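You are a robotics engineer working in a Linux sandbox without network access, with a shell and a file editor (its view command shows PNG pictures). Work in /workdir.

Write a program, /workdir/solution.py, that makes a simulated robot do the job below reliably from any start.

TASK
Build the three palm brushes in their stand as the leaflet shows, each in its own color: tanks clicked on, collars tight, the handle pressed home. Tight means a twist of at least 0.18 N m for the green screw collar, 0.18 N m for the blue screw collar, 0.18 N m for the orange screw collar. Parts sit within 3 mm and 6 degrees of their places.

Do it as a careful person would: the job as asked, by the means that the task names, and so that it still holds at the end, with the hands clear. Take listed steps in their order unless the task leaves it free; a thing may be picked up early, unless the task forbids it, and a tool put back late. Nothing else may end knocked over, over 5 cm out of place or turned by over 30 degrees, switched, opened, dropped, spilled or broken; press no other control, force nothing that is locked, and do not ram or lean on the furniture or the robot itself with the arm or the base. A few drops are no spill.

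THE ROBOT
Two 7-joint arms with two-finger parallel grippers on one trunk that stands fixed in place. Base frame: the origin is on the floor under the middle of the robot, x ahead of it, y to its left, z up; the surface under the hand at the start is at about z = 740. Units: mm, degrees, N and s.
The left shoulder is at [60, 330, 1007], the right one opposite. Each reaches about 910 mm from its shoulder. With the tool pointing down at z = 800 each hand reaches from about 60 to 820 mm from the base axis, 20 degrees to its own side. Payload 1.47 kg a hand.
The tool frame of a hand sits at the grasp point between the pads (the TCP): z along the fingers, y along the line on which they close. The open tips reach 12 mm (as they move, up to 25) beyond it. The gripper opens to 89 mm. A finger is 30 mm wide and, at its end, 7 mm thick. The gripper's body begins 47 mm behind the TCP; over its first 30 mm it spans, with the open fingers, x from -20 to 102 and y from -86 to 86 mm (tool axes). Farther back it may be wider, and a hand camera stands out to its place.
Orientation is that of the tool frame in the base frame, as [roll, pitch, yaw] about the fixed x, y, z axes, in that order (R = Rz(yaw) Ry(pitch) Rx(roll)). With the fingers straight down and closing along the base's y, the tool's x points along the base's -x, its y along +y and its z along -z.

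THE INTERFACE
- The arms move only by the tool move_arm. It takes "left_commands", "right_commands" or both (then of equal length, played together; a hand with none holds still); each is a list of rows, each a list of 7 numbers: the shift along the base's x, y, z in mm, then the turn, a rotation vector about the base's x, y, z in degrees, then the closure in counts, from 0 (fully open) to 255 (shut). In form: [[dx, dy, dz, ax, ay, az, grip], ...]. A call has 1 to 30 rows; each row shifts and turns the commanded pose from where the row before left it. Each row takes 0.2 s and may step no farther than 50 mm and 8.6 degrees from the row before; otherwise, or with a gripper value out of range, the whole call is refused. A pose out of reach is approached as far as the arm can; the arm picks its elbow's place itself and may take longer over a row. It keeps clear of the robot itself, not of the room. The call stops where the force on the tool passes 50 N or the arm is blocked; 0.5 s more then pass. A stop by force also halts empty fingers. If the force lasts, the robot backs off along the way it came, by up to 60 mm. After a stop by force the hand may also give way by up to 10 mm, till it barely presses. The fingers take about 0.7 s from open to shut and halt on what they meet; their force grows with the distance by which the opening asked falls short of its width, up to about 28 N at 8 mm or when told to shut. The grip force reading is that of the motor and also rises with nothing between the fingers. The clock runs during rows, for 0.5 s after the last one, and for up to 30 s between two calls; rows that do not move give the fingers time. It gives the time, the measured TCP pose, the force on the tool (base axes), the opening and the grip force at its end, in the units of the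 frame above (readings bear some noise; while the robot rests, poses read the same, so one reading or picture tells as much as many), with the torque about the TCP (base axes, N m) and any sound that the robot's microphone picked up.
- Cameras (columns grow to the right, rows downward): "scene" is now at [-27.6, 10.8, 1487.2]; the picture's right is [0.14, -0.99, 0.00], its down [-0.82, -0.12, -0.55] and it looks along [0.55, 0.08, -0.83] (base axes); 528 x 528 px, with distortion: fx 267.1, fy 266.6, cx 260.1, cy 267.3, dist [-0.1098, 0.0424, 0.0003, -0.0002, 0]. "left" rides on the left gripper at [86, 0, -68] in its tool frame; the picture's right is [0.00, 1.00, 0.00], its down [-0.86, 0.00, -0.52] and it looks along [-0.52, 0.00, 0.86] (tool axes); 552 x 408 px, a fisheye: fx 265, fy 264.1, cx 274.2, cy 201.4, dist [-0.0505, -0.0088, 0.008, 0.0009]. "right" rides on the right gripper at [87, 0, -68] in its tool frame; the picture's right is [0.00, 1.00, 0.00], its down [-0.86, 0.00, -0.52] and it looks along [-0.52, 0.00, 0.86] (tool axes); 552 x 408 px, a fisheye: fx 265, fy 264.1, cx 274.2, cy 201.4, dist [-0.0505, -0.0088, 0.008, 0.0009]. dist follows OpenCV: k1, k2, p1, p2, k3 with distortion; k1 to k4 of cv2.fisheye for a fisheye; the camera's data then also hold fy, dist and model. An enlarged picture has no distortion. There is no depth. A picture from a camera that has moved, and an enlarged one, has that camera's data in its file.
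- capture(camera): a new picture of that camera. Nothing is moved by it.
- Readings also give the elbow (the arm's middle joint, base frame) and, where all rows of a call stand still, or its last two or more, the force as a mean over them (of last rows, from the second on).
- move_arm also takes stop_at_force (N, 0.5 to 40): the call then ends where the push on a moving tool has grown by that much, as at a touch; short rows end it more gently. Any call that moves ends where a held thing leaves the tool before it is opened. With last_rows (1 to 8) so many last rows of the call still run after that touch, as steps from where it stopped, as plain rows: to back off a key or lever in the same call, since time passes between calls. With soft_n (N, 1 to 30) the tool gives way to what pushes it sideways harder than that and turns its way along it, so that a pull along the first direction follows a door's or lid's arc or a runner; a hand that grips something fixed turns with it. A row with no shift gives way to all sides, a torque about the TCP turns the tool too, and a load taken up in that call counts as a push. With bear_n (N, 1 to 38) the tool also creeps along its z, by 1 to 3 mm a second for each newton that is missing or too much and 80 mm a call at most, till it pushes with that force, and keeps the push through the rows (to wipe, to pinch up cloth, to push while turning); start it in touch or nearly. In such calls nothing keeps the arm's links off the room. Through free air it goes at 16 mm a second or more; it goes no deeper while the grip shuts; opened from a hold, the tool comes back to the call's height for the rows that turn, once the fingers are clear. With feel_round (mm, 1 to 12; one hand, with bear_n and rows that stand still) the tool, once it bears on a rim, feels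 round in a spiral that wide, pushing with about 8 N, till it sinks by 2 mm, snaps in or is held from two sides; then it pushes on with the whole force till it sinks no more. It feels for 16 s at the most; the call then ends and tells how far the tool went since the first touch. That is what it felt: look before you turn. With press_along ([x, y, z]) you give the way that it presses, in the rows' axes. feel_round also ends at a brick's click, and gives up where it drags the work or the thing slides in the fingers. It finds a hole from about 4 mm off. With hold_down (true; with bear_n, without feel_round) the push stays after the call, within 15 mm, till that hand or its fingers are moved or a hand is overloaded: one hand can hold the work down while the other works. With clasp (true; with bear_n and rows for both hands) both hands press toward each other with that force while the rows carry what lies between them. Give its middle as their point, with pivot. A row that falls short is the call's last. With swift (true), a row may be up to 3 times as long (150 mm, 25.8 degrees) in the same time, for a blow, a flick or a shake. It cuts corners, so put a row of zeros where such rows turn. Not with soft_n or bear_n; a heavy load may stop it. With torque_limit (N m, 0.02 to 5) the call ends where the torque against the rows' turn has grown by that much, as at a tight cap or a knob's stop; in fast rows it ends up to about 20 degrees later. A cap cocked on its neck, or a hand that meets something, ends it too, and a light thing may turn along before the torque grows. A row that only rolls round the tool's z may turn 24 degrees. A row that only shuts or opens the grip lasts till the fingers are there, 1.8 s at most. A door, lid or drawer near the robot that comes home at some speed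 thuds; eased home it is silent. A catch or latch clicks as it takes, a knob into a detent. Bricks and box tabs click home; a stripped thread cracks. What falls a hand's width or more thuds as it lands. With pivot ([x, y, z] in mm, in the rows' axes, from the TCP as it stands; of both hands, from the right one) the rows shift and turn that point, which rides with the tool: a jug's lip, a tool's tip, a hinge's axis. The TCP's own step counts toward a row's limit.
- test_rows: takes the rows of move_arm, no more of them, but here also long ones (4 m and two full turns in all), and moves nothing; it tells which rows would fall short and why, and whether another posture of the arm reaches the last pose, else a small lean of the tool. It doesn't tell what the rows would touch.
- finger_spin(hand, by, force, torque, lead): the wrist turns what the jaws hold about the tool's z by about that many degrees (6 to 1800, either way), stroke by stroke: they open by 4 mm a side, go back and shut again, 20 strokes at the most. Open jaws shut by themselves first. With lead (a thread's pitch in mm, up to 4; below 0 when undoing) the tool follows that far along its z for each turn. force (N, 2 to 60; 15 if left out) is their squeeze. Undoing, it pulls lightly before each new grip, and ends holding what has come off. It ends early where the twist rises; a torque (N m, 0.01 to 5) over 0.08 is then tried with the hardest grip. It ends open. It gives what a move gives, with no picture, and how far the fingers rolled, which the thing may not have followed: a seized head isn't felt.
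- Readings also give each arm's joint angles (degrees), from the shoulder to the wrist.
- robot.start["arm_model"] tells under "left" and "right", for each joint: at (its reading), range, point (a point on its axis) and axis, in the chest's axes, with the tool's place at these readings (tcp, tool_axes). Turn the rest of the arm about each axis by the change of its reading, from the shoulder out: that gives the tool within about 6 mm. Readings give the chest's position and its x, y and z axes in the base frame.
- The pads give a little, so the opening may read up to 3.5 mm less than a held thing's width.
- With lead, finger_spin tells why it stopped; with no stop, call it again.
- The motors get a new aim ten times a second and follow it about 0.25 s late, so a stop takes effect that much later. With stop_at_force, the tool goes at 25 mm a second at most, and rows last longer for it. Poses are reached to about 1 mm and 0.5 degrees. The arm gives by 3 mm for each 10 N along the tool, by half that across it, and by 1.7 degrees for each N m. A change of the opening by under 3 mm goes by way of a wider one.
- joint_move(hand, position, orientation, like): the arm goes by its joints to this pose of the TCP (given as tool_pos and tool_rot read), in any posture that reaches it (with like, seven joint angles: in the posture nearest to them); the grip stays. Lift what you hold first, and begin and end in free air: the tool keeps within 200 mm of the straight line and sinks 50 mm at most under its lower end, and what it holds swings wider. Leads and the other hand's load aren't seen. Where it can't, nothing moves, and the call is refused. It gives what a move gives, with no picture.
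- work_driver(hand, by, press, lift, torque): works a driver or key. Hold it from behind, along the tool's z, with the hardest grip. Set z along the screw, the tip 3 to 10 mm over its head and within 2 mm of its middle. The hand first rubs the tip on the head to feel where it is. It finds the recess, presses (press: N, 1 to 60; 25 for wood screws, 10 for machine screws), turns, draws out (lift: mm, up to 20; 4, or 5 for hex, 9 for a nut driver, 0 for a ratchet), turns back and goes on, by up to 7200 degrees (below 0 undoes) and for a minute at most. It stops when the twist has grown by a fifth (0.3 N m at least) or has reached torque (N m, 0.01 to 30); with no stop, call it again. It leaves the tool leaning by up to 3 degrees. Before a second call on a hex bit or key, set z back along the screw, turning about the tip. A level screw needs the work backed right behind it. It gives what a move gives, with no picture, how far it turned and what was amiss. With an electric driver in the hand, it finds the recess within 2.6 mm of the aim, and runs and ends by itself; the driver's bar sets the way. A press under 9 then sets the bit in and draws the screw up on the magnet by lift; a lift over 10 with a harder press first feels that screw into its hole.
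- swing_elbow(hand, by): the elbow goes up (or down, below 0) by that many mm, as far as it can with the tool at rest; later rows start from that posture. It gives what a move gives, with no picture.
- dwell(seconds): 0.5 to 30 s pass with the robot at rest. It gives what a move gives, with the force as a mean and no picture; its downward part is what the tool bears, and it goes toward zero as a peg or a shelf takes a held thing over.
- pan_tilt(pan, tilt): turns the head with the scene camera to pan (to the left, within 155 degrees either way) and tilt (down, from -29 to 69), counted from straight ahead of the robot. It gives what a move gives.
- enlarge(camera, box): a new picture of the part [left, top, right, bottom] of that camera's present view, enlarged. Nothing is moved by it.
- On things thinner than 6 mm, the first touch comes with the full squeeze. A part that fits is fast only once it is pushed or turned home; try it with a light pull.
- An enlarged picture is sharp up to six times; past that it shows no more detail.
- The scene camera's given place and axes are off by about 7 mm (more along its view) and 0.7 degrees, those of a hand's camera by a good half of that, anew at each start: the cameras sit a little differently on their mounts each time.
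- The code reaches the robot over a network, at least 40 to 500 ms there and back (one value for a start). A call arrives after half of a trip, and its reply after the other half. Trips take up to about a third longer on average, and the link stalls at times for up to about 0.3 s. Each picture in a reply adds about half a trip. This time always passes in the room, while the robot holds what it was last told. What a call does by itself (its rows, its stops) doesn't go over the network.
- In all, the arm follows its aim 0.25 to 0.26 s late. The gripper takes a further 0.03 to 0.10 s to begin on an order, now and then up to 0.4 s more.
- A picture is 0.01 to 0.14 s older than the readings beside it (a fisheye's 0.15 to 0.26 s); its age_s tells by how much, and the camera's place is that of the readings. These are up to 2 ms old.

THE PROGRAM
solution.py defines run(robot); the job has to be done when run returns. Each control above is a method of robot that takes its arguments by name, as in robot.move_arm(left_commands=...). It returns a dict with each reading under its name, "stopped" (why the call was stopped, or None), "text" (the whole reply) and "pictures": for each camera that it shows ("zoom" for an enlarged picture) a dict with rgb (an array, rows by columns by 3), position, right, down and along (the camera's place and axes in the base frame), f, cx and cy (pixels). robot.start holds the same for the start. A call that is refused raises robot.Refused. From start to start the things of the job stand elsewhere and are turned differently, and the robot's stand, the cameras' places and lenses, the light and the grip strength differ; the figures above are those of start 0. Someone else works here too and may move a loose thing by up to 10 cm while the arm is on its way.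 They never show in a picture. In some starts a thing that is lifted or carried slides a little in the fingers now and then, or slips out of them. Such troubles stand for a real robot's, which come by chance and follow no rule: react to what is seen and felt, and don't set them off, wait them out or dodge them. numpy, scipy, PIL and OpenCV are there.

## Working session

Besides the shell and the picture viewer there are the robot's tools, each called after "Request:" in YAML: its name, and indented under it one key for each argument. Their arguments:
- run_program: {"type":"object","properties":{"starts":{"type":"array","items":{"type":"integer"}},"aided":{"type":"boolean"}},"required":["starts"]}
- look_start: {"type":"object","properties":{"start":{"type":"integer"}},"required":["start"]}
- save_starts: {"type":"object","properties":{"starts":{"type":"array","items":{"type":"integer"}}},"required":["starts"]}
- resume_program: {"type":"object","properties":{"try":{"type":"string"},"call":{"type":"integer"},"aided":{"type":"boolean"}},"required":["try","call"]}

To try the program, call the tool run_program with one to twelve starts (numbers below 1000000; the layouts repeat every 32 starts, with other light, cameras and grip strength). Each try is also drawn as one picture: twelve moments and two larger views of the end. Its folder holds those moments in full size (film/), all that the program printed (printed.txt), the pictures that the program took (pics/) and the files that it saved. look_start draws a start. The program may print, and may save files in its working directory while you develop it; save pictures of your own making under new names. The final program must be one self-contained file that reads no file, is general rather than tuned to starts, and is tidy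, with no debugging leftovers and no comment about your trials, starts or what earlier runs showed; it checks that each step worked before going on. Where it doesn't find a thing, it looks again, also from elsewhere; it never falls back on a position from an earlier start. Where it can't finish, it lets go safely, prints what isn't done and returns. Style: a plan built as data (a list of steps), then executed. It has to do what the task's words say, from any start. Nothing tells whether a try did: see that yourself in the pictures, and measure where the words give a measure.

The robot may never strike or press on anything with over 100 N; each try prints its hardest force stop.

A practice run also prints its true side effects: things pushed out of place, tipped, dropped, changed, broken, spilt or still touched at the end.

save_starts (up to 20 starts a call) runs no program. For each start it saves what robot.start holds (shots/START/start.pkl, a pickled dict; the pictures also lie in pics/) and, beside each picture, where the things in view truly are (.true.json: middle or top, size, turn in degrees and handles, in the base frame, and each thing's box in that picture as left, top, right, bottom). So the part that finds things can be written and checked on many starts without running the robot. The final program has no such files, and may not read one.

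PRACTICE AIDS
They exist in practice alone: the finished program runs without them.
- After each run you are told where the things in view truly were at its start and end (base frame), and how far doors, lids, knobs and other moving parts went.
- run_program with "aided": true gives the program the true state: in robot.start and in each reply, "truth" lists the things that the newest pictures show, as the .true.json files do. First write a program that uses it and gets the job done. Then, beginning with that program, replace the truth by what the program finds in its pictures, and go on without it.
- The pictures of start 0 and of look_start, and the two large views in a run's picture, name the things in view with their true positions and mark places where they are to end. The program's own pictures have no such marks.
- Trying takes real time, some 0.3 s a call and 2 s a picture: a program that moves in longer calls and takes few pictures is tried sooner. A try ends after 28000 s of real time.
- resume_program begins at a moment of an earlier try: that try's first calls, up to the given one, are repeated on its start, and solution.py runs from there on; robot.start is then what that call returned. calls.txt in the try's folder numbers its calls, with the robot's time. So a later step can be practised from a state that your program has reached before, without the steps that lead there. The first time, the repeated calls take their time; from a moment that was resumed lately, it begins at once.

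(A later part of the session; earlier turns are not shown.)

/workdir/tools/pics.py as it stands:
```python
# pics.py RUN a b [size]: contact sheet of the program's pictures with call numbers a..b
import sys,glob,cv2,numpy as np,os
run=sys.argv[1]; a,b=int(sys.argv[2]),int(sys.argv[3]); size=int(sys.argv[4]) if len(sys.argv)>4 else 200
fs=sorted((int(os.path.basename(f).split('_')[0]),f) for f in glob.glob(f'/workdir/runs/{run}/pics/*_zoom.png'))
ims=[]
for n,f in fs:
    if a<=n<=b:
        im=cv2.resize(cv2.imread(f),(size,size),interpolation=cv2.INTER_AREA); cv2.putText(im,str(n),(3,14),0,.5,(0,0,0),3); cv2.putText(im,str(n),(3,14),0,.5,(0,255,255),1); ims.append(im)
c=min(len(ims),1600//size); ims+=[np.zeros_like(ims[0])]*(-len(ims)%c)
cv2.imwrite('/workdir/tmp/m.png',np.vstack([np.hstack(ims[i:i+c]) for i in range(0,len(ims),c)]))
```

View /workdir/tmp/m.png

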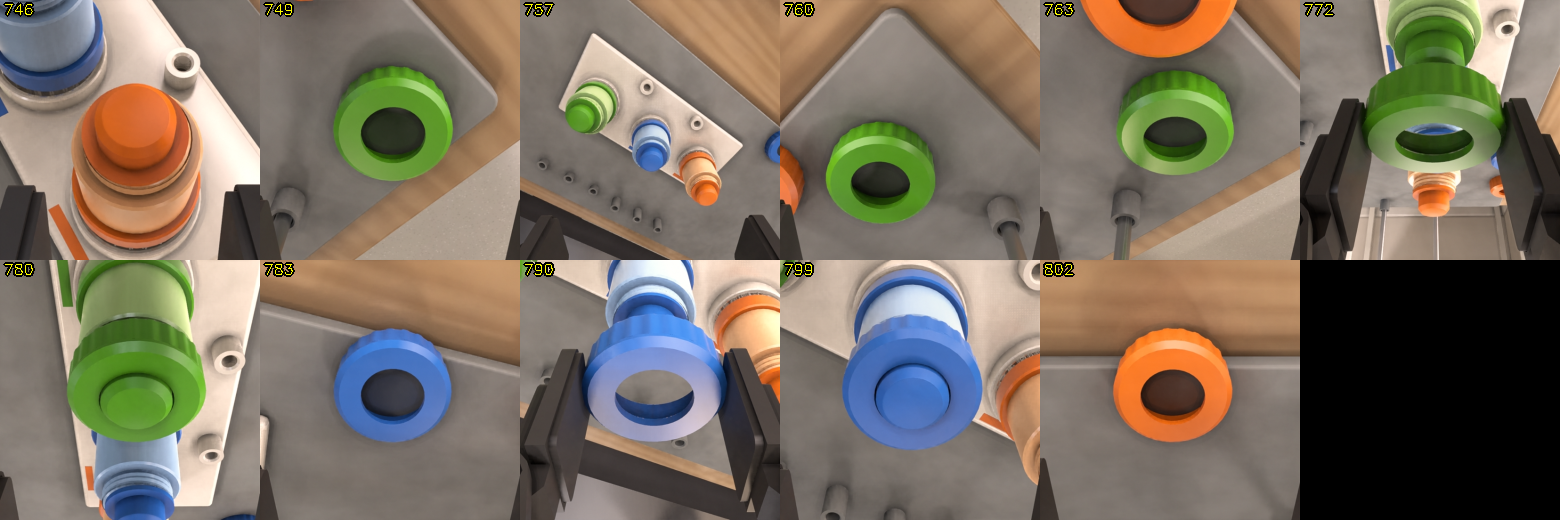

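Request:
run_program:
  starts: [352,353,354,355,357,359,360,361,364,365,367,376]

```text
start 352: the program ran to its end; ended at 1135 s after 732 calls; force stops 0; side effects: none; picture: runs/042_start352/film.png
truly, at the start (base frame, mm): green brush head middle [538.0, 224.0, 770.0], turned 96.0 degrees; soap valve middle [378.0, 51.0, 763.0], turned -29.0 degrees; soap plunger middle [434.0, -307.0, 772.0], turned 177.0 degrees; green push button middle [396.0, -193.0, 761.0], turned 85.0 degrees; blue brush head middle [603.0, 371.0, 770.0], turned 65.0 degrees; soap valve middle [664.0, 25.0, 763.0], turned 57.0 degrees; soap plunger middle [437.0, -243.0, 772.0], turned 21.0 degrees; blue push button middle [567.0, -236.0, 761.0], turned 171.0 degrees; orange brush head middle [428.0, 190.0, 770.0], turned 26.0 degrees; soap valve middle [417.0, -147.0, 763.0], turned -32.0 degrees; soap plunger middle [432.0, 3.0, 772.0], turned -56.0 degrees; orange push button middle [618.0, -347.0, 757.0], turned 52.0 degrees; green soap tank middle [387.0, 423.0, 776.0], turned 48.0 degrees; green screw collar middle [679.0, -128.0, 759.0], turned -55.0 degrees; blue soap tank middle [444.0, 498.0, 764.0], turned 130.0 degrees; blue screw collar middle [520.0, -150.0, 760.0], turned -90.0 degrees
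truly, at the end (base frame, mm): green brush head middle [559.0, 131.0, 780.0], turned 18.0 degrees; soap valve middle [559.0, 45.0, 793.0], turned -89.0 degrees; soap plunger middle [560.0, -41.0, 826.0], turned 119.0 degrees; green push button middle [560.0, 131.0, 849.0], turned 36.0 degrees; blue brush head middle [559.0, 45.0, 780.0], turned -22.0 degrees; soap valve middle [559.0, 131.0, 793.0], turned -8.0 degrees; soap plunger middle [560.0, 45.0, 826.0], turned -23.0 degrees; blue push button middle [560.0, 45.0, 849.0], turned 146.0 degrees; orange brush head middle [559.0, -41.0, 780.0], turned -61.0 degrees; soap valve middle [559.0, -41.0, 793.0], turned -22.0 degrees; soap plunger middle [560.0, 131.0, 826.0], turned -102.0 degrees; orange push button middle [560.0, -40.0, 849.0], turned 46.0 degrees; green soap tank middle [559.0, 131.0, 816.0], turned -45.0 degrees; green screw collar middle [559.0, 131.0, 838.0], turned 84.0 degrees; blue soap tank middle [559.0, 45.0, 816.0], turned 62.0 degrees; blue screw collar middle [559.0, 45.0, 838.0], turned 38.0 degrees
put in the valve of the orange brush: the fingers missed the red valve
All three brushes are built and the handle is home.

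start 353: the program ran to its end; ended at 934 s after 665 calls; force stops 0; side effects: none; picture: runs/042_start353/film.png
truly, at the start (base frame, mm): green brush head middle [294.0, 151.0, 764.0], turned 137.0 degrees; soap valve middle [296.0, 354.0, 751.0], turned 79.0 degrees; soap plunger middle [306.0, 261.0, 760.0], turned -53.0 degrees; green push button middle [411.0, 125.0, 761.0], turned -123.0 degrees; blue brush head middle [568.0, 377.0, 770.0], turned 88.0 degrees; soap valve middle [605.0, -43.0, 763.0], turned 25.0 degrees; soap plunger middle [429.0, 230.0, 772.0], turned 164.0 degrees; blue push button middle [633.0, 44.0, 757.0], turned -116.0 degrees; orange brush head middle [333.0, 474.0, 770.0], turned -65.0 degrees; soap valve middle [636.0, 209.0, 751.0], turned 140.0 degrees; soap plunger middle [538.0, -188.0, 772.0], turned 7.0 degrees; orange push button middle [442.0, -186.0, 761.0], turned -89.0 degrees; green soap tank middle [659.0, 350.0, 764.0], turned -90.0 degrees; green screw collar middle [632.0, -193.0, 758.0], turned 50.0 degrees; blue soap tank middle [550.0, 294.0, 776.0], turned -40.0 degrees; blue screw collar middle [335.0, -242.0, 760.0], turned 8.0 degrees
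truly, at the end (base frame, mm): green brush head middle [509.0, 182.0, 780.0], turned 30.0 degrees; soap valve middle [509.0, 9.0, 793.0], turned -27.0 degrees; soap plunger middle [509.0, 95.0, 826.0], turned -130.0 degrees; green push button middle [509.0, 182.0, 849.0], turned 54.0 degrees; blue brush head middle [509.0, 95.0, 780.0], turned -28.0 degrees; soap valve middle [509.0, 95.0, 793.0], turned -45.0 degrees; soap plunger middle [508.0, 182.0, 826.0], turned 88.0 degrees; blue push button middle [509.0, 95.0, 849.0], turned -175.0 degrees; orange brush head middle [509.0, 9.0, 780.0], turned 174.0 degrees; soap valve middle [509.0, 182.0, 793.0], turned 62.0 degrees; soap plunger middle [509.0, 9.0, 826.0], turned -45.0 degrees; orange push button middle [509.0, 9.0, 849.0], turned -136.0 degrees; green soap tank middle [509.0, 182.0, 816.0], turned 178.0 degrees; green screw collar middle [509.0, 182.0, 838.0], turned -162.0 degrees; blue soap tank middle [509.0, 95.0, 816.0], turned -140.0 degrees; blue screw collar middle [509.0, 95.0, 838.0], turned 136.0 degrees
All three brushes are built and the handle is home.

start 354: the program ran to its end; ended at 983 s after 649 calls; force stops 0; side effects: none; picture: runs/042_start354/film.png
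truly, at the start (base frame, mm): green brush head middle [687.0, 363.0, 766.0], turned -76.0 degrees; soap valve middle [390.0, 142.0, 763.0], turned -15.0 degrees; soap plunger middle [461.0, 296.0, 772.0], turned 173.0 degrees; green push button middle [481.0, -297.0, 761.0], turned 12.0 degrees; blue brush head middle [449.0, 369.0, 770.0], turned -139.0 degrees; soap valve middle [536.0, -155.0, 763.0], turned -95.0 degrees; soap plunger middle [421.0, -352.0, 772.0], turned -177.0 degrees; blue push button middle [386.0, -50.0, 761.0], turned -11.0 degrees; orange brush head middle [470.0, 221.0, 770.0], turned 49.0 degrees; soap valve middle [385.0, 72.0, 763.0], turned -166.0 degrees; soap plunger middle [562.0, -187.0, 772.0], turned -94.0 degrees; orange push button middle [611.0, -244.0, 761.0], turned 14.0 degrees; green soap tank middle [576.0, 304.0, 776.0], turned -144.0 degrees; green screw collar middle [680.0, 14.0, 759.0], turned 81.0 degrees; blue soap tank middle [569.0, 378.0, 776.0], turned 109.0 degrees; blue screw collar middle [684.0, -184.0, 757.0], turned 161.0 degrees
truly, at the end (base frame, mm): green brush head middle [559.0, 81.0, 780.0], turned -161.0 degrees; soap valve middle [558.0, -92.0, 793.0], turned -97.0 degrees; soap plunger middle [560.0, 80.0, 826.0], turned 82.0 degrees; green push button middle [560.0, 81.0, 849.0], turned 29.0 degrees; blue brush head middle [559.0, -5.0, 780.0], turned 135.0 degrees; soap valve middle [559.0, -5.0, 793.0], turned -149.0 degrees; blue push button middle [559.0, -5.0, 849.0], turned -67.0 degrees; orange brush head middle [558.0, -92.0, 780.0], turned -47.0 degrees; soap valve middle [559.0, 81.0, 793.0], turned 141.0 degrees; soap plunger middle [559.0, -5.0, 826.0], turned -134.0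 degrees; orange push button middle [558.0, -92.0, 849.0], turned -38.0 degrees; green soap tank middle [559.0, 81.0, 816.0], turned 175.0 degrees; green screw collar middle [559.0, 81.0, 838.0], turned -151.0 degrees; blue soap tank middle [559.0, -5.0, 816.0], turned 23.0 degrees; blue screw collar middle [559.0, -5.0, 838.0], turned -58.0 degrees; orange soap tank middle [558.0, -92.0, 816.0], turned -111.0 degrees
All three brushes are built and the handle is home.

start 355: the program ran to its end; ended at 1018 s after 709 calls; force stops 0; side effects: none; picture: runs/042_start355/film.png
truly, at the start (base frame, mm): green brush head middle [402.0, 260.0, 770.0], turned 13.0 degrees; soap valve middle [350.0, -41.0, 751.0], turned -12.0 degrees; soap plunger middle [619.0, 202.0, 772.0], turned -38.0 degrees; green push button middle [681.0, -148.0, 758.0], turned 61.0 degrees; blue brush head middle [686.0, 170.0, 767.0], turned -94.0 degrees; soap valve middle [387.0, -236.0, 763.0], turned 167.0 degrees; soap plunger middle [489.0, 137.0, 772.0], turned -81.0 degrees; blue push button middle [591.0, -400.0, 756.0], turned 180.0 degrees; orange brush head middle [608.0, 332.0, 770.0], turned -172.0 degrees; soap valve middle [695.0, -49.0, 751.0], turned -44.0 degrees; soap plunger middle [356.0, 86.0, 760.0], turned -151.0 degrees; orange push button middle [401.0, -191.0, 761.0], turned 12.0 degrees; green soap tank middle [429.0, 469.0, 764.0], turned 158.0 degrees; green screw collar middle [577.0, -222.0, 760.0], turned -5.0 degrees; blue soap tank middle [415.0, 117.0, 776.0], turned -154.0 degrees; blue screw collar middle [474.0, -88.0, 760.0], turned -1.0 degrees
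truly, at the end (base frame, mm): green brush head middle [557.0, 81.0, 780.0], turned -71.0 degrees; soap valve middle [557.0, -5.0, 793.0], turned -91.0 degrees; soap plunger middle [557.0, -5.0, 826.0], turned -116.0 degrees; green push button middle [558.0, 80.0, 849.0], turned 10.0 degrees; blue brush head middle [557.0, -5.0, 780.0], turned -160.0 degrees; soap plunger middle [557.0, 80.0, 826.0], turned -155.0 degrees; blue push button middle [557.0, -5.0, 849.0], turned 178.0 degrees; orange brush head middle [559.0, -92.0, 780.0], turned 81.0 degrees; soap valve middle [557.0, 80.0, 793.0], turned -100.0 degrees; soap plunger middle [560.0, -92.0, 826.0], turned 153.0 degrees; orange push button middle [560.0, -93.0, 849.0], turned -47.0 degrees; green soap tank middle [557.0, 81.0, 816.0], turned 179.0 degrees; green screw collar middle [557.0, 81.0, 838.0], turned 126.0 degrees; blue soap tank middle [557.0, -5.0, 816.0], turned -158.0 degrees; blue screw collar middle [557.0, -5.0, 838.0], turned -1.0 degrees; orange soap tank middle [559.0, -92.0, 816.0], turned 173.0 degrees
All three brushes are built and the handle is home.

start 357: the program ran to its end; ended at 1084 s after 795 calls; force stops 0; side effects: none; picture: runs/042_start357/film.png
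truly, at the start (base frame, mm): green brush head middle [585.0, 337.0, 770.0], turned 97.0 degrees; soap valve middle [396.0, 183.0, 763.0], turned -85.0 degrees; soap plunger middle [455.0, 192.0, 772.0], turned 22.0 degrees; green push button middle [535.0, -195.0, 761.0], turned 112.0 degrees; blue brush head middle [656.0, 200.0, 770.0], turned 134.0 degrees; soap valve middle [652.0, -55.0, 763.0], turned -142.0 degrees; soap plunger middle [582.0, -258.0, 772.0], turned -171.0 degrees; blue push button middle [347.0, -135.0, 755.0], turned -102.0 degrees; orange brush head middle [517.0, 233.0, 770.0], turned 122.0 degrees; soap valve middle [444.0, 64.0, 763.0], turned -77.0 degrees; soap plunger middle [483.0, -60.0, 772.0], turned 155.0 degrees; orange push button middle [413.0, -329.0, 761.0], turned 44.0 degrees; green soap tank middle [714.0, 53.0, 764.0], turned -92.0 degrees; green screw collar middle [674.0, -215.0, 760.0], turned -71.0 degrees; blue soap tank middle [385.0, 283.0, 776.0], turned -76.0 degrees; blue screw collar middle [642.0, -355.0, 760.0], turned 10.0 degrees
truly, at the end (base frame, mm): green brush head middle [560.0, 82.0, 780.0], turned 7.0 degrees; soap valve middle [558.0, -92.0, 793.0], turned -164.0 degrees; soap plunger middle [560.0, 82.0, 826.0], turned -23.0 degrees; green push button middle [560.0, 82.0, 849.0], turned 81.0 degrees; blue brush head middle [559.0, -4.0, 780.0], turned 65.0 degrees; soap valve middle [559.0, -4.0, 793.0], turned 162.0 degrees; soap plunger middle [558.0, -92.0, 826.0], turned 133.0 degrees; blue push button middle [560.0, -4.0, 849.0], turned 180.0 degrees; orange brush head middle [558.0, -92.0, 780.0], turned 29.0 degrees; soap valve middle [560.0, 82.0, 793.0], turned -139.0 degrees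; soap plunger middle [560.0, -4.0, 826.0], turned 113.0 degrees; orange push button middle [559.0, -92.0, 849.0], turned -3.0 degrees; green soap tank middle [560.0, 82.0, 816.0], turned 87.0 degrees; green screw collar middle [560.0, 82.0, 838.0], turned 54.0 degrees; blue soap tank middle [559.0, -4.0, 816.0], turned -162.0 degrees; blue screw collar middle [559.0, -4.0, 838.0], turned 154.0 degrees
put in the tank of the blue brush: the blue tank does not sit right
All three brushes are built and the handle is home.

start 359: the program ran to its end; ended at 1028 s after 687 calls; force stops 0; side effects: none; picture: runs/042_start359/film.png
truly, at the start (base frame, mm): green brush head middle [513.0, 391.0, 767.0], turned 179.0 degrees; soap valve middle [363.0, -64.0, 763.0], turned -179.0 degrees; soap plunger middle [421.0, -322.0, 772.0], turned -20.0 degrees; green push button middle [373.0, -263.0, 761.0], turned 30.0 degrees; blue brush head middle [447.0, 200.0, 770.0], turned -55.0 degrees; soap valve middle [386.0, 13.0, 763.0], turned -17.0 degrees; soap plunger middle [238.0, 58.0, 760.0], turned -159.0 degrees; blue push button middle [251.0, -209.0, 755.0], turned -155.0 degrees; orange brush head middle [344.0, 192.0, 770.0], turned 44.0 degrees; soap valve middle [280.0, -48.0, 763.0], turned -62.0 degrees; soap plunger middle [406.0, -397.0, 760.0], turned 99.0 degrees; orange push button middle [563.0, 18.0, 761.0], turned 6.0 degrees; green soap tank middle [481.0, 298.0, 776.0], turned 28.0 degrees; green screw collar middle [564.0, -105.0, 760.0], turned 3.0 degrees; blue soap tank middle [346.0, 285.0, 776.0], turned -63.0 degrees; blue screw collar middle [525.0, -301.0, 760.0], turned 130.0 degrees
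truly, at the end (base frame, mm): green brush head middle [459.0, 81.0, 780.0], turned 53.0 degrees; soap valve middle [459.0, -5.0, 793.0], turned 115.0 degrees; soap plunger middle [460.0, -5.0, 826.0], turned -57.0 degrees; green push button middle [459.0, 81.0, 849.0], turned -22.0 degrees; blue brush head middle [460.0, -5.0, 780.0], turned -137.0 degrees; soap valve middle [459.0, 81.0, 793.0], turned -79.0 degrees; soap plunger middle [459.0, 81.0, 826.0], turned 144.0 degrees; blue push button middle [460.0, -5.0, 849.0], turned 87.0 degrees; orange brush head middle [459.0, -92.0, 780.0], turned -52.0 degrees; soap valve middle [459.0, -92.0, 793.0], turned -139.0 degrees; orange push button middle [458.0, -92.0, 849.0], turned -77.0 degrees; green soap tank middle [459.0, 81.0, 816.0], turned -84.0 degrees; green screw collar middle [459.0, 81.0, 838.0], turned 107.0 degrees; blue soap tank middle [459.0, -5.0, 816.0], turned -160.0 degrees; blue screw collar middle [459.0, -5.0, 838.0], turned -97.0 degrees; orange soap tank middle [459.0, -92.0, 816.0], turned -161.0 degrees
All three brushes are built and the handle is home.

start 360: the program ran to its end; ended at 1236 s after 742 calls; force stops 0; side effects: none; picture: runs/042_start360/film.png
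truly, at the start (base frame, mm): green brush head middle [541.0, 179.0, 770.0], turned 16.0 degrees; soap valve middle [640.0, 245.0, 763.0], turned -28.0 degrees; soap plunger middle [472.0, 157.0, 772.0], turned 32.0 degrees; green push button middle [683.0, -191.0, 757.0], turned -105.0 degrees; blue brush head middle [535.0, 297.0, 770.0], turned -107.0 degrees; soap valve middle [457.0, 233.0, 763.0], turned -156.0 degrees; soap plunger middle [389.0, -232.0, 772.0], turned -162.0 degrees; blue push button middle [487.0, -296.0, 761.0], turned -57.0 degrees; orange brush head middle [654.0, 346.0, 770.0], turned 79.0 degrees; soap valve middle [335.0, 227.0, 751.0], turned 1.0 degrees; soap plunger middle [795.0, -246.0, 749.0], turned 96.0 degrees; orange push button middle [659.0, -338.0, 761.0], turned -79.0 degrees; green soap tank middle [434.0, 357.0, 776.0], turned 117.0 degrees; green screw collar middle [584.0, -196.0, 760.0], turned -2.0 degrees; blue soap tank middle [387.0, 282.0, 776.0], turned 167.0 degrees; blue screw collar middle [683.0, -124.0, 757.0], turned -106.0 degrees
truly, at the end (base frame, mm): green brush head middle [560.0, 80.0, 780.0], turned -37.0 degrees; soap valve middle [560.0, -6.0, 793.0], turned -98.0 degrees; soap plunger middle [559.0, 81.0, 826.0], turned 36.0 degrees; green push button middle [560.0, 80.0, 849.0], turned -107.0 degrees; blue brush head middle [559.0, -6.0, 780.0], turned 166.0 degrees; soap valve middle [560.0, 80.0, 793.0], turned 127.0 degrees; soap plunger middle [559.0, -6.0, 826.0], turned 156.0 degrees; blue push button middle [560.0, -6.0, 849.0], turned -101.0 degrees; orange brush head middle [559.0, -92.0, 780.0], turned -28.0 degrees; soap valve middle [559.0, -93.0, 793.0], turned -112.0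 degrees; soap plunger middle [559.0, -93.0, 826.0], turned -166.0 degrees; orange push button middle [559.0, -93.0, 849.0], turned -110.0 degrees; green soap tank middle [560.0, 80.0, 816.0], turned 25.0 degrees; green screw collar middle [560.0, 80.0, 838.0], turned 110.0 degrees; blue soap tank middle [559.0, -6.0, 816.0], turned 94.0 degrees; blue screw collar middle [559.0, -6.0, 838.0], turned 23.0 degrees
All three brushes are built and the handle is home.

start 361: the program ran to its end; ended at 1133 s after 679 calls; force stops 0; side effects: none; picture: runs/042_start361/film.png
truly, at the start (base frame, mm): green brush head middle [686.0, 46.0, 767.0], turned 47.0 degrees; soap valve middle [336.0, -38.0, 751.0], turned 104.0 degrees; soap plunger middle [695.0, -200.0, 760.0], turned -100.0 degrees; green push button middle [416.0, -240.0, 761.0], turned 170.0 degrees; blue brush head middle [633.0, 246.0, 770.0], turned 11.0 degrees; soap valve middle [457.0, 9.0, 763.0], turned 178.0 degrees; soap plunger middle [339.0, 87.0, 760.0], turned 126.0 degrees; blue push button middle [346.0, -171.0, 749.0], turned 148.0 degrees; orange brush head middle [348.0, 294.0, 765.0], turned -90.0 degrees; soap valve middle [429.0, 173.0, 763.0], turned 43.0 degrees; soap plunger middle [484.0, -142.0, 772.0], turned 116.0 degrees; orange push button middle [696.0, -56.0, 749.0], turned -93.0 degrees; green soap tank middle [518.0, 316.0, 776.0], turned -59.0 degrees; green screw collar middle [624.0, -366.0, 760.0], turned 86.0 degrees; blue soap tank middle [434.0, 275.0, 776.0], turned 77.0 degrees; blue screw collar middle [382.0, -380.0, 760.0], turned -84.0 degrees
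truly, at the end (base frame, mm): green brush head middle [559.0, 81.0, 780.0], turned -1.0 degrees; soap valve middle [558.0, -91.0, 793.0], turned 50.0 degrees; soap plunger middle [558.0, -91.0, 826.0], turned -153.0 degrees; green push button middle [559.0, 81.0, 849.0], turned 140.0 degrees; blue brush head middle [559.0, -5.0, 780.0], turned -60.0 degrees; soap valve middle [559.0, 81.0, 793.0], turned 119.0 degrees; soap plunger middle [559.0, 81.0, 826.0], turned 80.0 degrees; blue push button middle [560.0, -5.0, 849.0], turned 121.0 degrees; orange brush head middle [558.0, -91.0, 780.0], turned -101.0 degrees; soap valve middle [559.0, -5.0, 793.0], turned -33.0 degrees; soap plunger middle [559.0, -5.0, 826.0], turned 61.0 degrees; orange push button middle [558.0, -91.0, 849.0], turned -161.0 degrees; green soap tank middle [559.0, 81.0, 816.0], turned -146.0 degrees; green screw collar middle [559.0, 81.0, 838.0], turned -27.0 degrees; blue soap tank middle [559.0, -5.0, 816.0], turned -9.0 degrees; blue screw collar middle [559.0, -5.0, 838.0], turned 10.0 degrees
All three brushes are built and the handle is home.

start 364: the program ran to its end; ended at 945 s after 653 calls; force stops 0; side effects: none; picture: runs/042_start364/film.png
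truly, at the start (base frame, mm): green brush head middle [587.0, 233.0, 770.0], turned -146.0 degrees; soap valve middle [370.0, -115.0, 763.0], turned -87.0 degrees; soap plunger middle [352.0, 224.0, 760.0], turned -39.0 degrees; green push button middle [389.0, -23.0, 761.0], turned 99.0 degrees; blue brush head middle [348.0, 132.0, 765.0], turned -120.0 degrees; soap valve middle [474.0, 28.0, 763.0], turned -150.0 degrees; soap plunger middle [686.0, -138.0, 760.0], turned -17.0 degrees; blue push button middle [635.0, -305.0, 761.0], turned 42.0 degrees; orange brush head middle [686.0, 108.0, 767.0], turned 25.0 degrees; soap valve middle [655.0, -70.0, 763.0], turned 155.0 degrees; soap plunger middle [674.0, -34.0, 772.0], turned -4.0 degrees; orange push button middle [424.0, -312.0, 761.0], turned 9.0 degrees; green soap tank middle [570.0, 342.0, 776.0], turned 140.0 degrees; green screw collar middle [625.0, -203.0, 760.0], turned -106.0 degrees; blue soap tank middle [697.0, 349.0, 770.0], turned -112.0 degrees; blue screw collar middle [354.0, -201.0, 756.0], turned 161.0 degrees
truly, at the end (base frame, mm): green brush head middle [559.0, 131.0, 780.0], turned 137.0 degrees; soap valve middle [558.0, -40.0, 793.0], turned -157.0 degrees; soap plunger middle [559.0, -40.0, 826.0], turned -106.0 degrees; green push button middle [559.0, 131.0, 849.0], turned 21.0 degrees; blue brush head middle [559.0, 46.0, 780.0], turned -170.0 degrees; soap valve middle [559.0, 131.0, 793.0], turned 159.0 degrees; soap plunger middle [559.0, 46.0, 826.0], turned -62.0 degrees; blue push button middle [559.0, 46.0, 849.0], turned 13.0 degrees; orange brush head middle [558.0, -40.0, 780.0], turned -64.0 degrees; soap valve middle [559.0, 45.0, 793.0], turned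 98.0 degrees; soap plunger middle [560.0, 131.0, 826.0], turned -51.0 degrees; orange push button middle [559.0, -40.0, 849.0], turned 26.0 degrees; green soap tank middle [559.0, 131.0, 816.0], turned 62.0 degrees; green screw collar middle [559.0, 131.0, 838.0], turned 33.0 degrees; blue soap tank middle [559.0, 46.0, 816.0], turned 158.0 degrees; blue screw collar middle [559.0, 46.0, 838.0], turned -135.0 degrees
All three brushes are built and the handle is home.

start 365: the program ran to its end; ended at 1222 s after 733 calls; force stops 0; side effects: none; picture: runs/042_start365/film.png
truly, at the start (base frame, mm): green brush head middle [306.0, 300.0, 770.0], turned 73.0 degrees; soap valve middle [249.0, 62.0, 747.0], turned 90.0 degrees; soap plunger middle [273.0, -1.0, 772.0], turned 35.0 degrees; green push button middle [452.0, -261.0, 761.0], turned 76.0 degrees; blue brush head middle [360.0, 379.0, 770.0], turned -13.0 degrees; soap valve middle [462.0, 181.0, 763.0], turned 55.0 degrees; soap plunger middle [516.0, 154.0, 772.0], turned 100.0 degrees; blue push button middle [394.0, -194.0, 761.0], turned -37.0 degrees; orange brush head middle [363.0, 83.0, 770.0], turned 4.0 degrees; soap valve middle [370.0, -134.0, 763.0], turned -76.0 degrees; soap plunger middle [595.0, -15.0, 752.0], turned -73.0 degrees; orange push button middle [288.0, -280.0, 761.0], turned 125.0 degrees; green soap tank middle [528.0, 256.0, 776.0], turned 11.0 degrees; green screw collar middle [574.0, -202.0, 760.0], turned -5.0 degrees; blue soap tank middle [493.0, 368.0, 776.0], turned 34.0 degrees; blue screw collar middle [598.0, -339.0, 754.0], turned 5.0 degrees
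truly, at the end (base frame, mm): green brush head middle [460.0, 81.0, 780.0], turned -35.0 degrees; soap valve middle [460.0, -91.0, 793.0], turned 131.0 degrees; soap plunger middle [459.0, -6.0, 826.0], turned -14.0 degrees; green push button middle [460.0, 81.0, 849.0], turned 26.0 degrees; blue brush head middle [459.0, -6.0, 780.0], turned -125.0 degrees; soap valve middle [460.0, 81.0, 793.0], turned -37.0 degrees; soap plunger middle [460.0, 81.0, 826.0], turned 8.0 degrees; blue push button middle [459.0, -6.0, 849.0], turned -90.0 degrees; orange brush head middle [459.0, -91.0, 780.0], turned -109.0 degrees; soap plunger middle [460.0, -91.0, 826.0], turned -176.0 degrees; orange push button middle [460.0, -92.0, 849.0], turned 57.0 degrees; green soap tank middle [460.0, 81.0, 816.0], turned -83.0 degrees; green screw collar middle [460.0, 81.0, 838.0], turned 117.0 degrees; blue soap tank middle [459.0, -6.0, 816.0], turned -77.0 degrees; blue screw collar middle [459.0, -6.0, 838.0], turned 154.0 degrees; orange soap tank middle [459.0, -91.0, 816.0], turned 142.0 degrees
All three brushes are built and the handle is home.

start 367: the program ran to its end; ended at 1075 s after 713 calls; force stops 0; side effects: none; picture: runs/042_start367/film.png
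truly, at the start (base frame, mm): green brush head middle [425.0, 363.0, 770.0], turned 88.0 degrees; soap valve middle [485.0, 81.0, 763.0], turned 28.0 degrees; soap plunger middle [448.0, -238.0, 772.0], turned -95.0 degrees; green push button middle [403.0, -326.0, 761.0], turned 94.0 degrees; blue brush head middle [567.0, 172.0, 770.0], turned 17.0 degrees; soap valve middle [465.0, 244.0, 763.0], turned 69.0 degrees; soap plunger middle [653.0, -154.0, 772.0], turned -115.0 degrees; blue push button middle [694.0, -30.0, 749.0], turned 87.0 degrees; orange brush head middle [391.0, 184.0, 770.0], turned 154.0 degrees; soap valve middle [501.0, -278.0, 763.0], turned 136.0 degrees; soap plunger middle [348.0, 27.0, 760.0], turned -57.0 degrees; orange push button middle [386.0, -168.0, 761.0], turned 86.0 degrees; green soap tank middle [543.0, 355.0, 776.0], turned -176.0 degrees; green screw collar middle [709.0, -302.0, 748.0], turned -47.0 degrees; blue soap tank middle [585.0, 279.0, 776.0], turned 122.0 degrees; blue screw collar middle [370.0, -261.0, 760.0], turned 91.0 degrees
truly, at the end (base frame, mm): green brush head middle [558.0, 82.0, 780.0], turned -6.0 degrees; soap valve middle [558.0, 82.0, 793.0], turned -40.0 degrees; soap plunger middle [558.0, -91.0, 826.0], turned -148.0 degrees; green push button middle [559.0, 82.0, 849.0], turned 121.0 degrees; blue brush head middle [560.0, -6.0, 780.0], turned -55.0 degrees; soap valve middle [559.0, -6.0, 793.0], turned -11.0 degrees; soap plunger middle [559.0, -5.0, 826.0], turned -161.0 degrees; blue push button middle [559.0, -5.0, 849.0], turned 57.0 degrees; orange brush head middle [558.0, -91.0, 780.0], turned 69.0 degrees; soap valve middle [558.0, -91.0, 793.0], turned 68.0 degrees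; soap plunger middle [558.0, 82.0, 826.0], turned -104.0 degrees; orange push button middle [558.0, -91.0, 849.0], turned 14.0 degrees; green soap tank middle [558.0, 82.0, 816.0], turned 89.0 degrees; green screw collar middle [558.0, 82.0, 838.0], turned 103.0 degrees; blue soap tank middle [560.0, -6.0, 816.0], turned 33.0 degrees; blue screw collar middle [560.0, -6.0, 838.0], turned -142.0 degrees
All three brushes are built and the handle is home.

start 376: the program ran to its end; ended at 1024 s after 724 calls; force stops 0; side effects: none; picture: runs/042_start376/film.png
truly, at the start (base frame, mm): green brush head middle [405.0, 368.0, 770.0], turned -48.0 degrees; soap valve middle [550.0, 293.0, 763.0], turned -81.0 degrees; soap plunger middle [547.0, 114.0, 772.0], turned 3.0 degrees; green push button middle [300.0, -323.0, 761.0], turned -57.0 degrees; blue brush head middle [385.0, 221.0, 770.0], turned 53.0 degrees; soap valve middle [324.0, -134.0, 763.0], turned -130.0 degrees; soap plunger middle [343.0, 157.0, 772.0], turned 43.0 degrees; blue push button middle [381.0, -54.0, 761.0], turned 81.0 degrees; orange brush head middle [488.0, 306.0, 770.0], turned -81.0 degrees; soap valve middle [286.0, -103.0, 763.0], turned 13.0 degrees; soap plunger middle [385.0, 34.0, 772.0], turned 164.0 degrees; orange push button middle [586.0, -8.0, 756.0], turned 46.0 degrees; green soap tank middle [292.0, 337.0, 776.0], turned -87.0 degrees; green screw collar middle [582.0, -197.0, 758.0], turned -95.0 degrees; blue soap tank middle [242.0, 119.0, 770.0], turned 85.0 degrees; blue screw collar middle [415.0, -179.0, 760.0], turned -177.0 degrees
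truly, at the end (base frame, mm): green brush head middle [459.0, 80.0, 780.0], turned -155.0 degrees; soap valve middle [459.0, 80.0, 793.0], turned 174.0 degrees; soap plunger middle [458.0, -7.0, 826.0], turned -82.0 degrees; green push button middle [460.0, 79.0, 849.0], turned -106.0 degrees; blue brush head middle [459.0, -7.0, 780.0], turned -36.0 degrees; soap valve middle [459.0, -7.0, 793.0], turned 168.0 degrees; soap plunger middle [459.0, -93.0, 826.0], turned -49.0 degrees; blue push button middle [458.0, -7.0, 849.0], turned 127.0 degrees; orange brush head middle [459.0, -92.0, 780.0], turned 150.0 degrees; soap valve middle [459.0, -93.0, 793.0], turned -53.0 degrees; soap plunger middle [460.0, 79.0, 826.0], turned 83.0 degrees; orange push button middle [459.0, -92.0, 849.0], turned -53.0 degrees; green soap tank middle [459.0, 80.0, 816.0], turned 163.0 degrees; green screw collar middle [459.0, 80.0, 838.0], turned -3.0 degrees; blue soap tank middle [459.0, -7.0, 816.0], turned 29.0 degrees; blue screw collar middle [459.0, -7.0, 838.0], turned -61.0 degrees
All three brushes are built and the handle is home.
```

```bash
cd /workdir && pkill -f memlog.sh; sort -k3 -n tmp/memlog.txt | head -3; sed -n '1~60p' tmp/memlog.txt; python3 - <<'EOF'
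import glob,cv2,numpy as np,os
ims=[]
for r in sorted(glob.glob('/workdir/runs/042*')):
    f=sorted(glob.glob(r+'/pics/*_zoom.png'),key=lambda f:int(os.path.basename(f).split('_')[0]))[-1]
    im=cv2.resize(cv2.imread(f),(380,380),interpolation=cv2.INTER_AREA); cv2.putText(im,r[-3:],(3,18),0,.7,(0,0,255),2); ims.append(im)
cv2.imwrite('/workdir/tmp/m.png',np.vstack([np.hstack(ims[i:i+4]) for i in (0,4,8)]))
EOF
cat tools/endcheck.py
```

```text
import sys,glob,pickle,re,numpy as np
np.set_printoptions(precision=1,suppress=True,linewidth=200)
def pk(f):
    with open(f,'rb') as h:
        while True:
            try: yield pickle.load(h)
            except EOFError: return
for d in sorted(glob.glob('/workdir/runs/'+sys.argv[1]+'*')):
    T={}
    tw=[]
    for c in pk(d+'/calls.pkl'):
        if c['r'].get('truth'):
            for t in c['r']['truth']: T[t['name']]=(c['n'],t)
    st=[s for s in pk(d+'/states.pkl')][-1][1]['bench']; _,p,R=st['stand']
    out=[]
    for i,col in enumerate(st['order']):
        seat=p+R@[0,86*(1-i),0]
        for k in ('brush head','soap tank','push button','screw collar'):
            if f'{col} {k}' in T:
                t=T[f'{col} {k}'][1]; out.append(f"{col[0]}{k.split()[1][0]} {(np.array(t['centre'])-seat)[:2]}" + (f" t{t['tilt']}" if t['tilt']>1 else ''))
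    print(d.split('/')[-1],p[:2],' '.join(out))sort: cannot read: tmp/memlog.txt: No such file or directory
sed: can't read tmp/memlog.txt: No such file or directory
```

View /workdir/tmp/m.png

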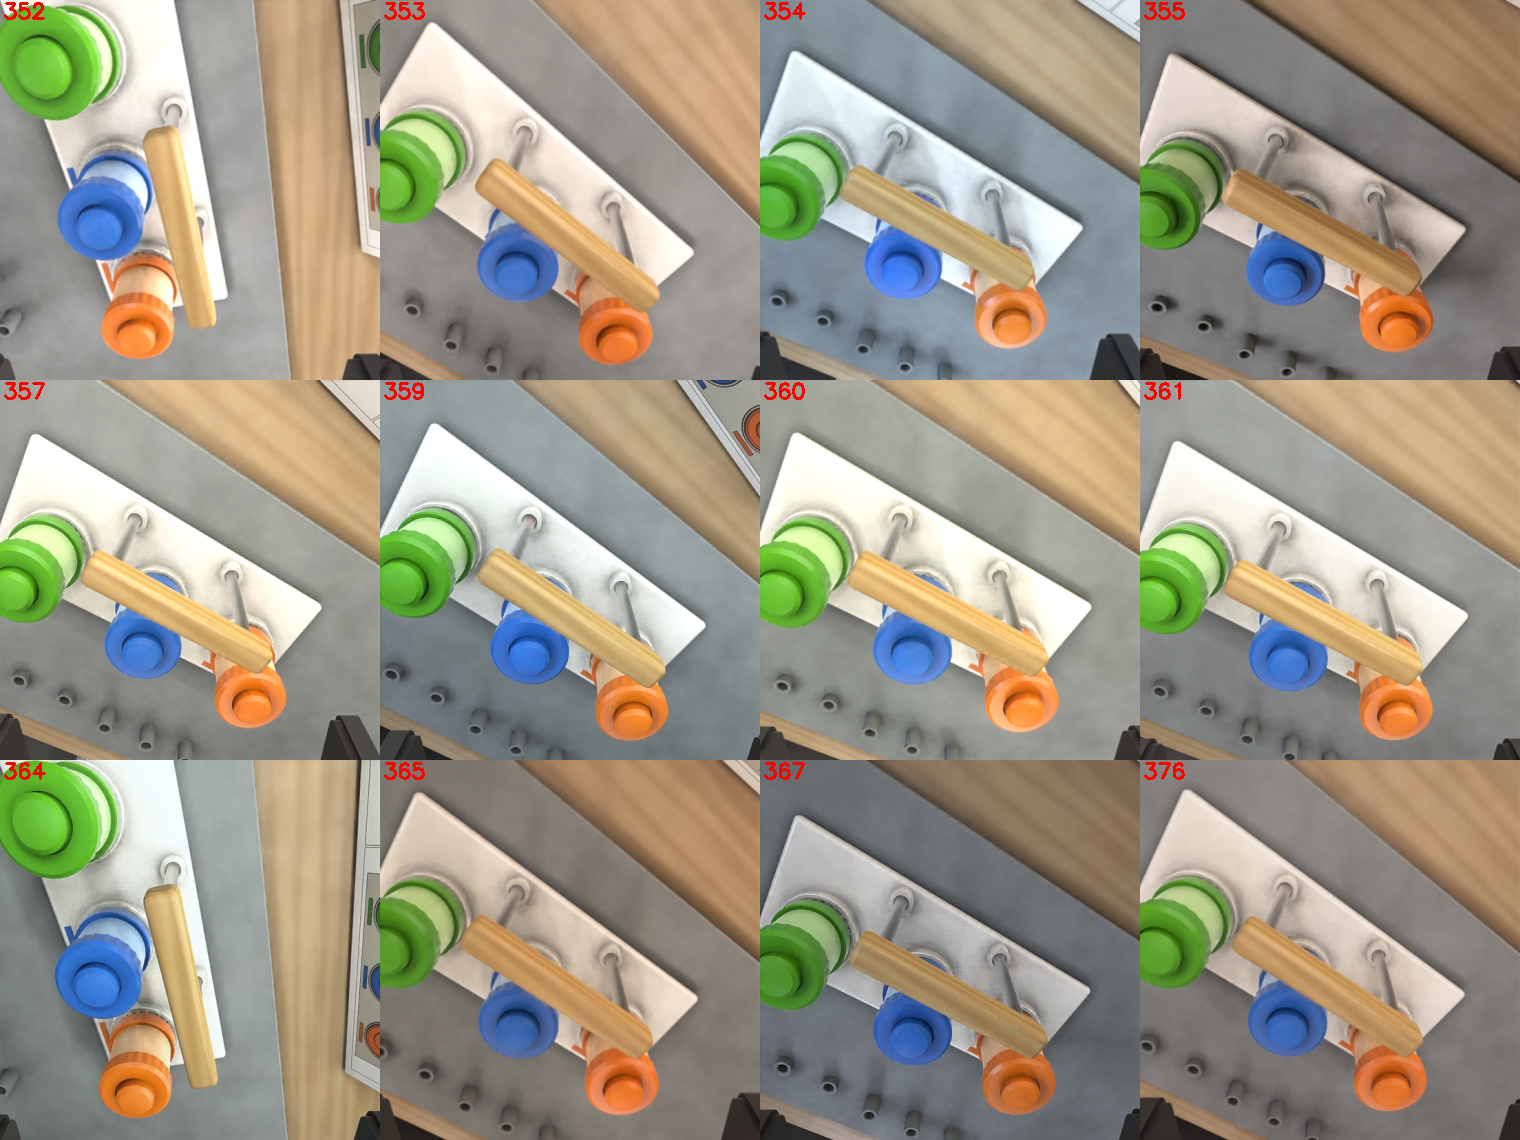

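```bash
cd /workdir && python3 tools/pics.py 042_start352 215 330 200 && cp tmp/m.png tmp/a.png; python3 tools/pics.py 042_start357 290 450 200 && cp tmp/m.png tmp/b.png; cmp solution.py tmp/solution_042.py && echo same; grep -n "open(\"\|open('\|pickle\|truth\|import os" solution.py
```

```text
same
```

View /workdir/tmp/a.png

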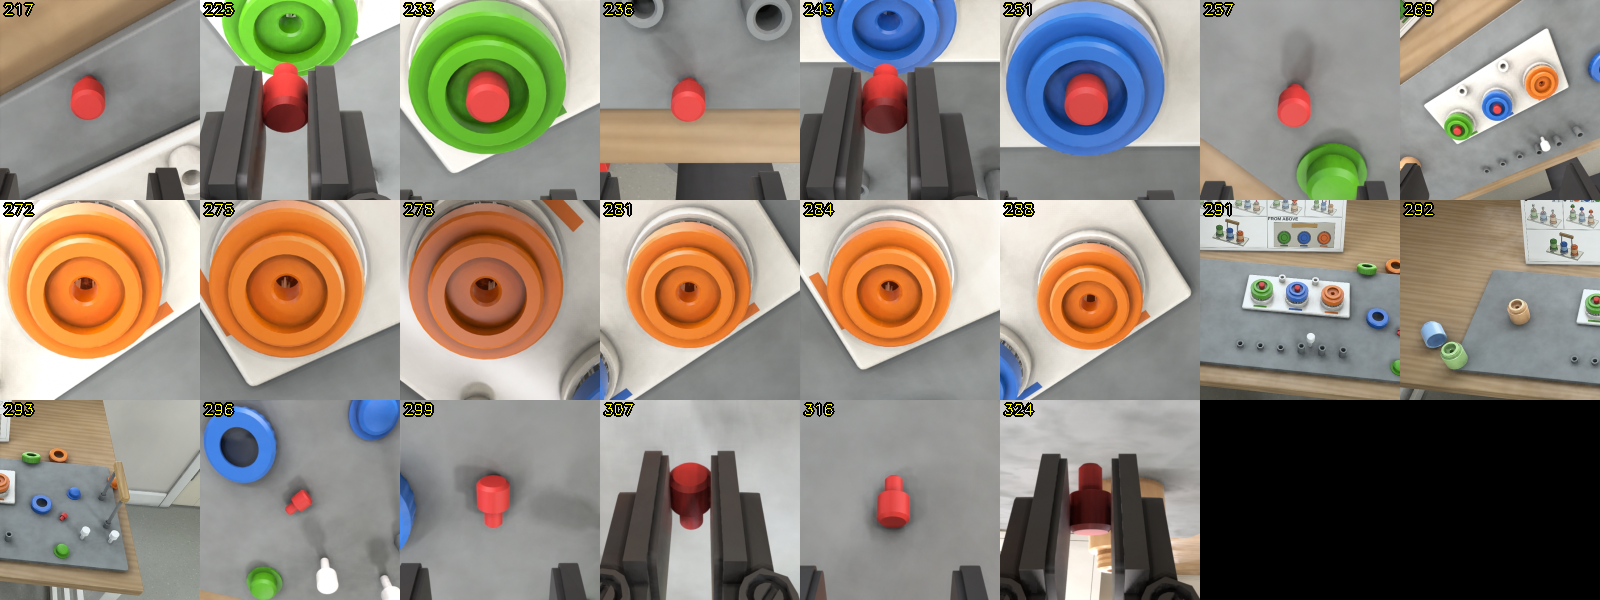

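View /workdir/tmp/b.png

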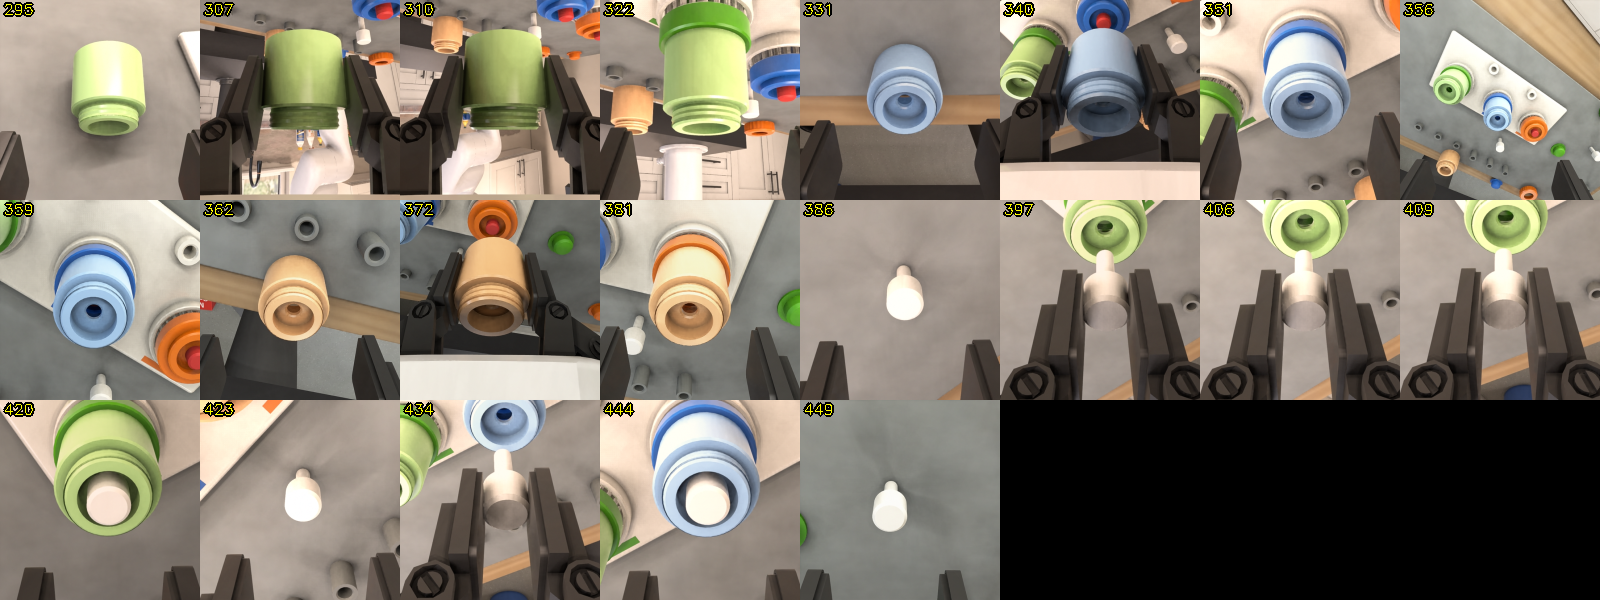

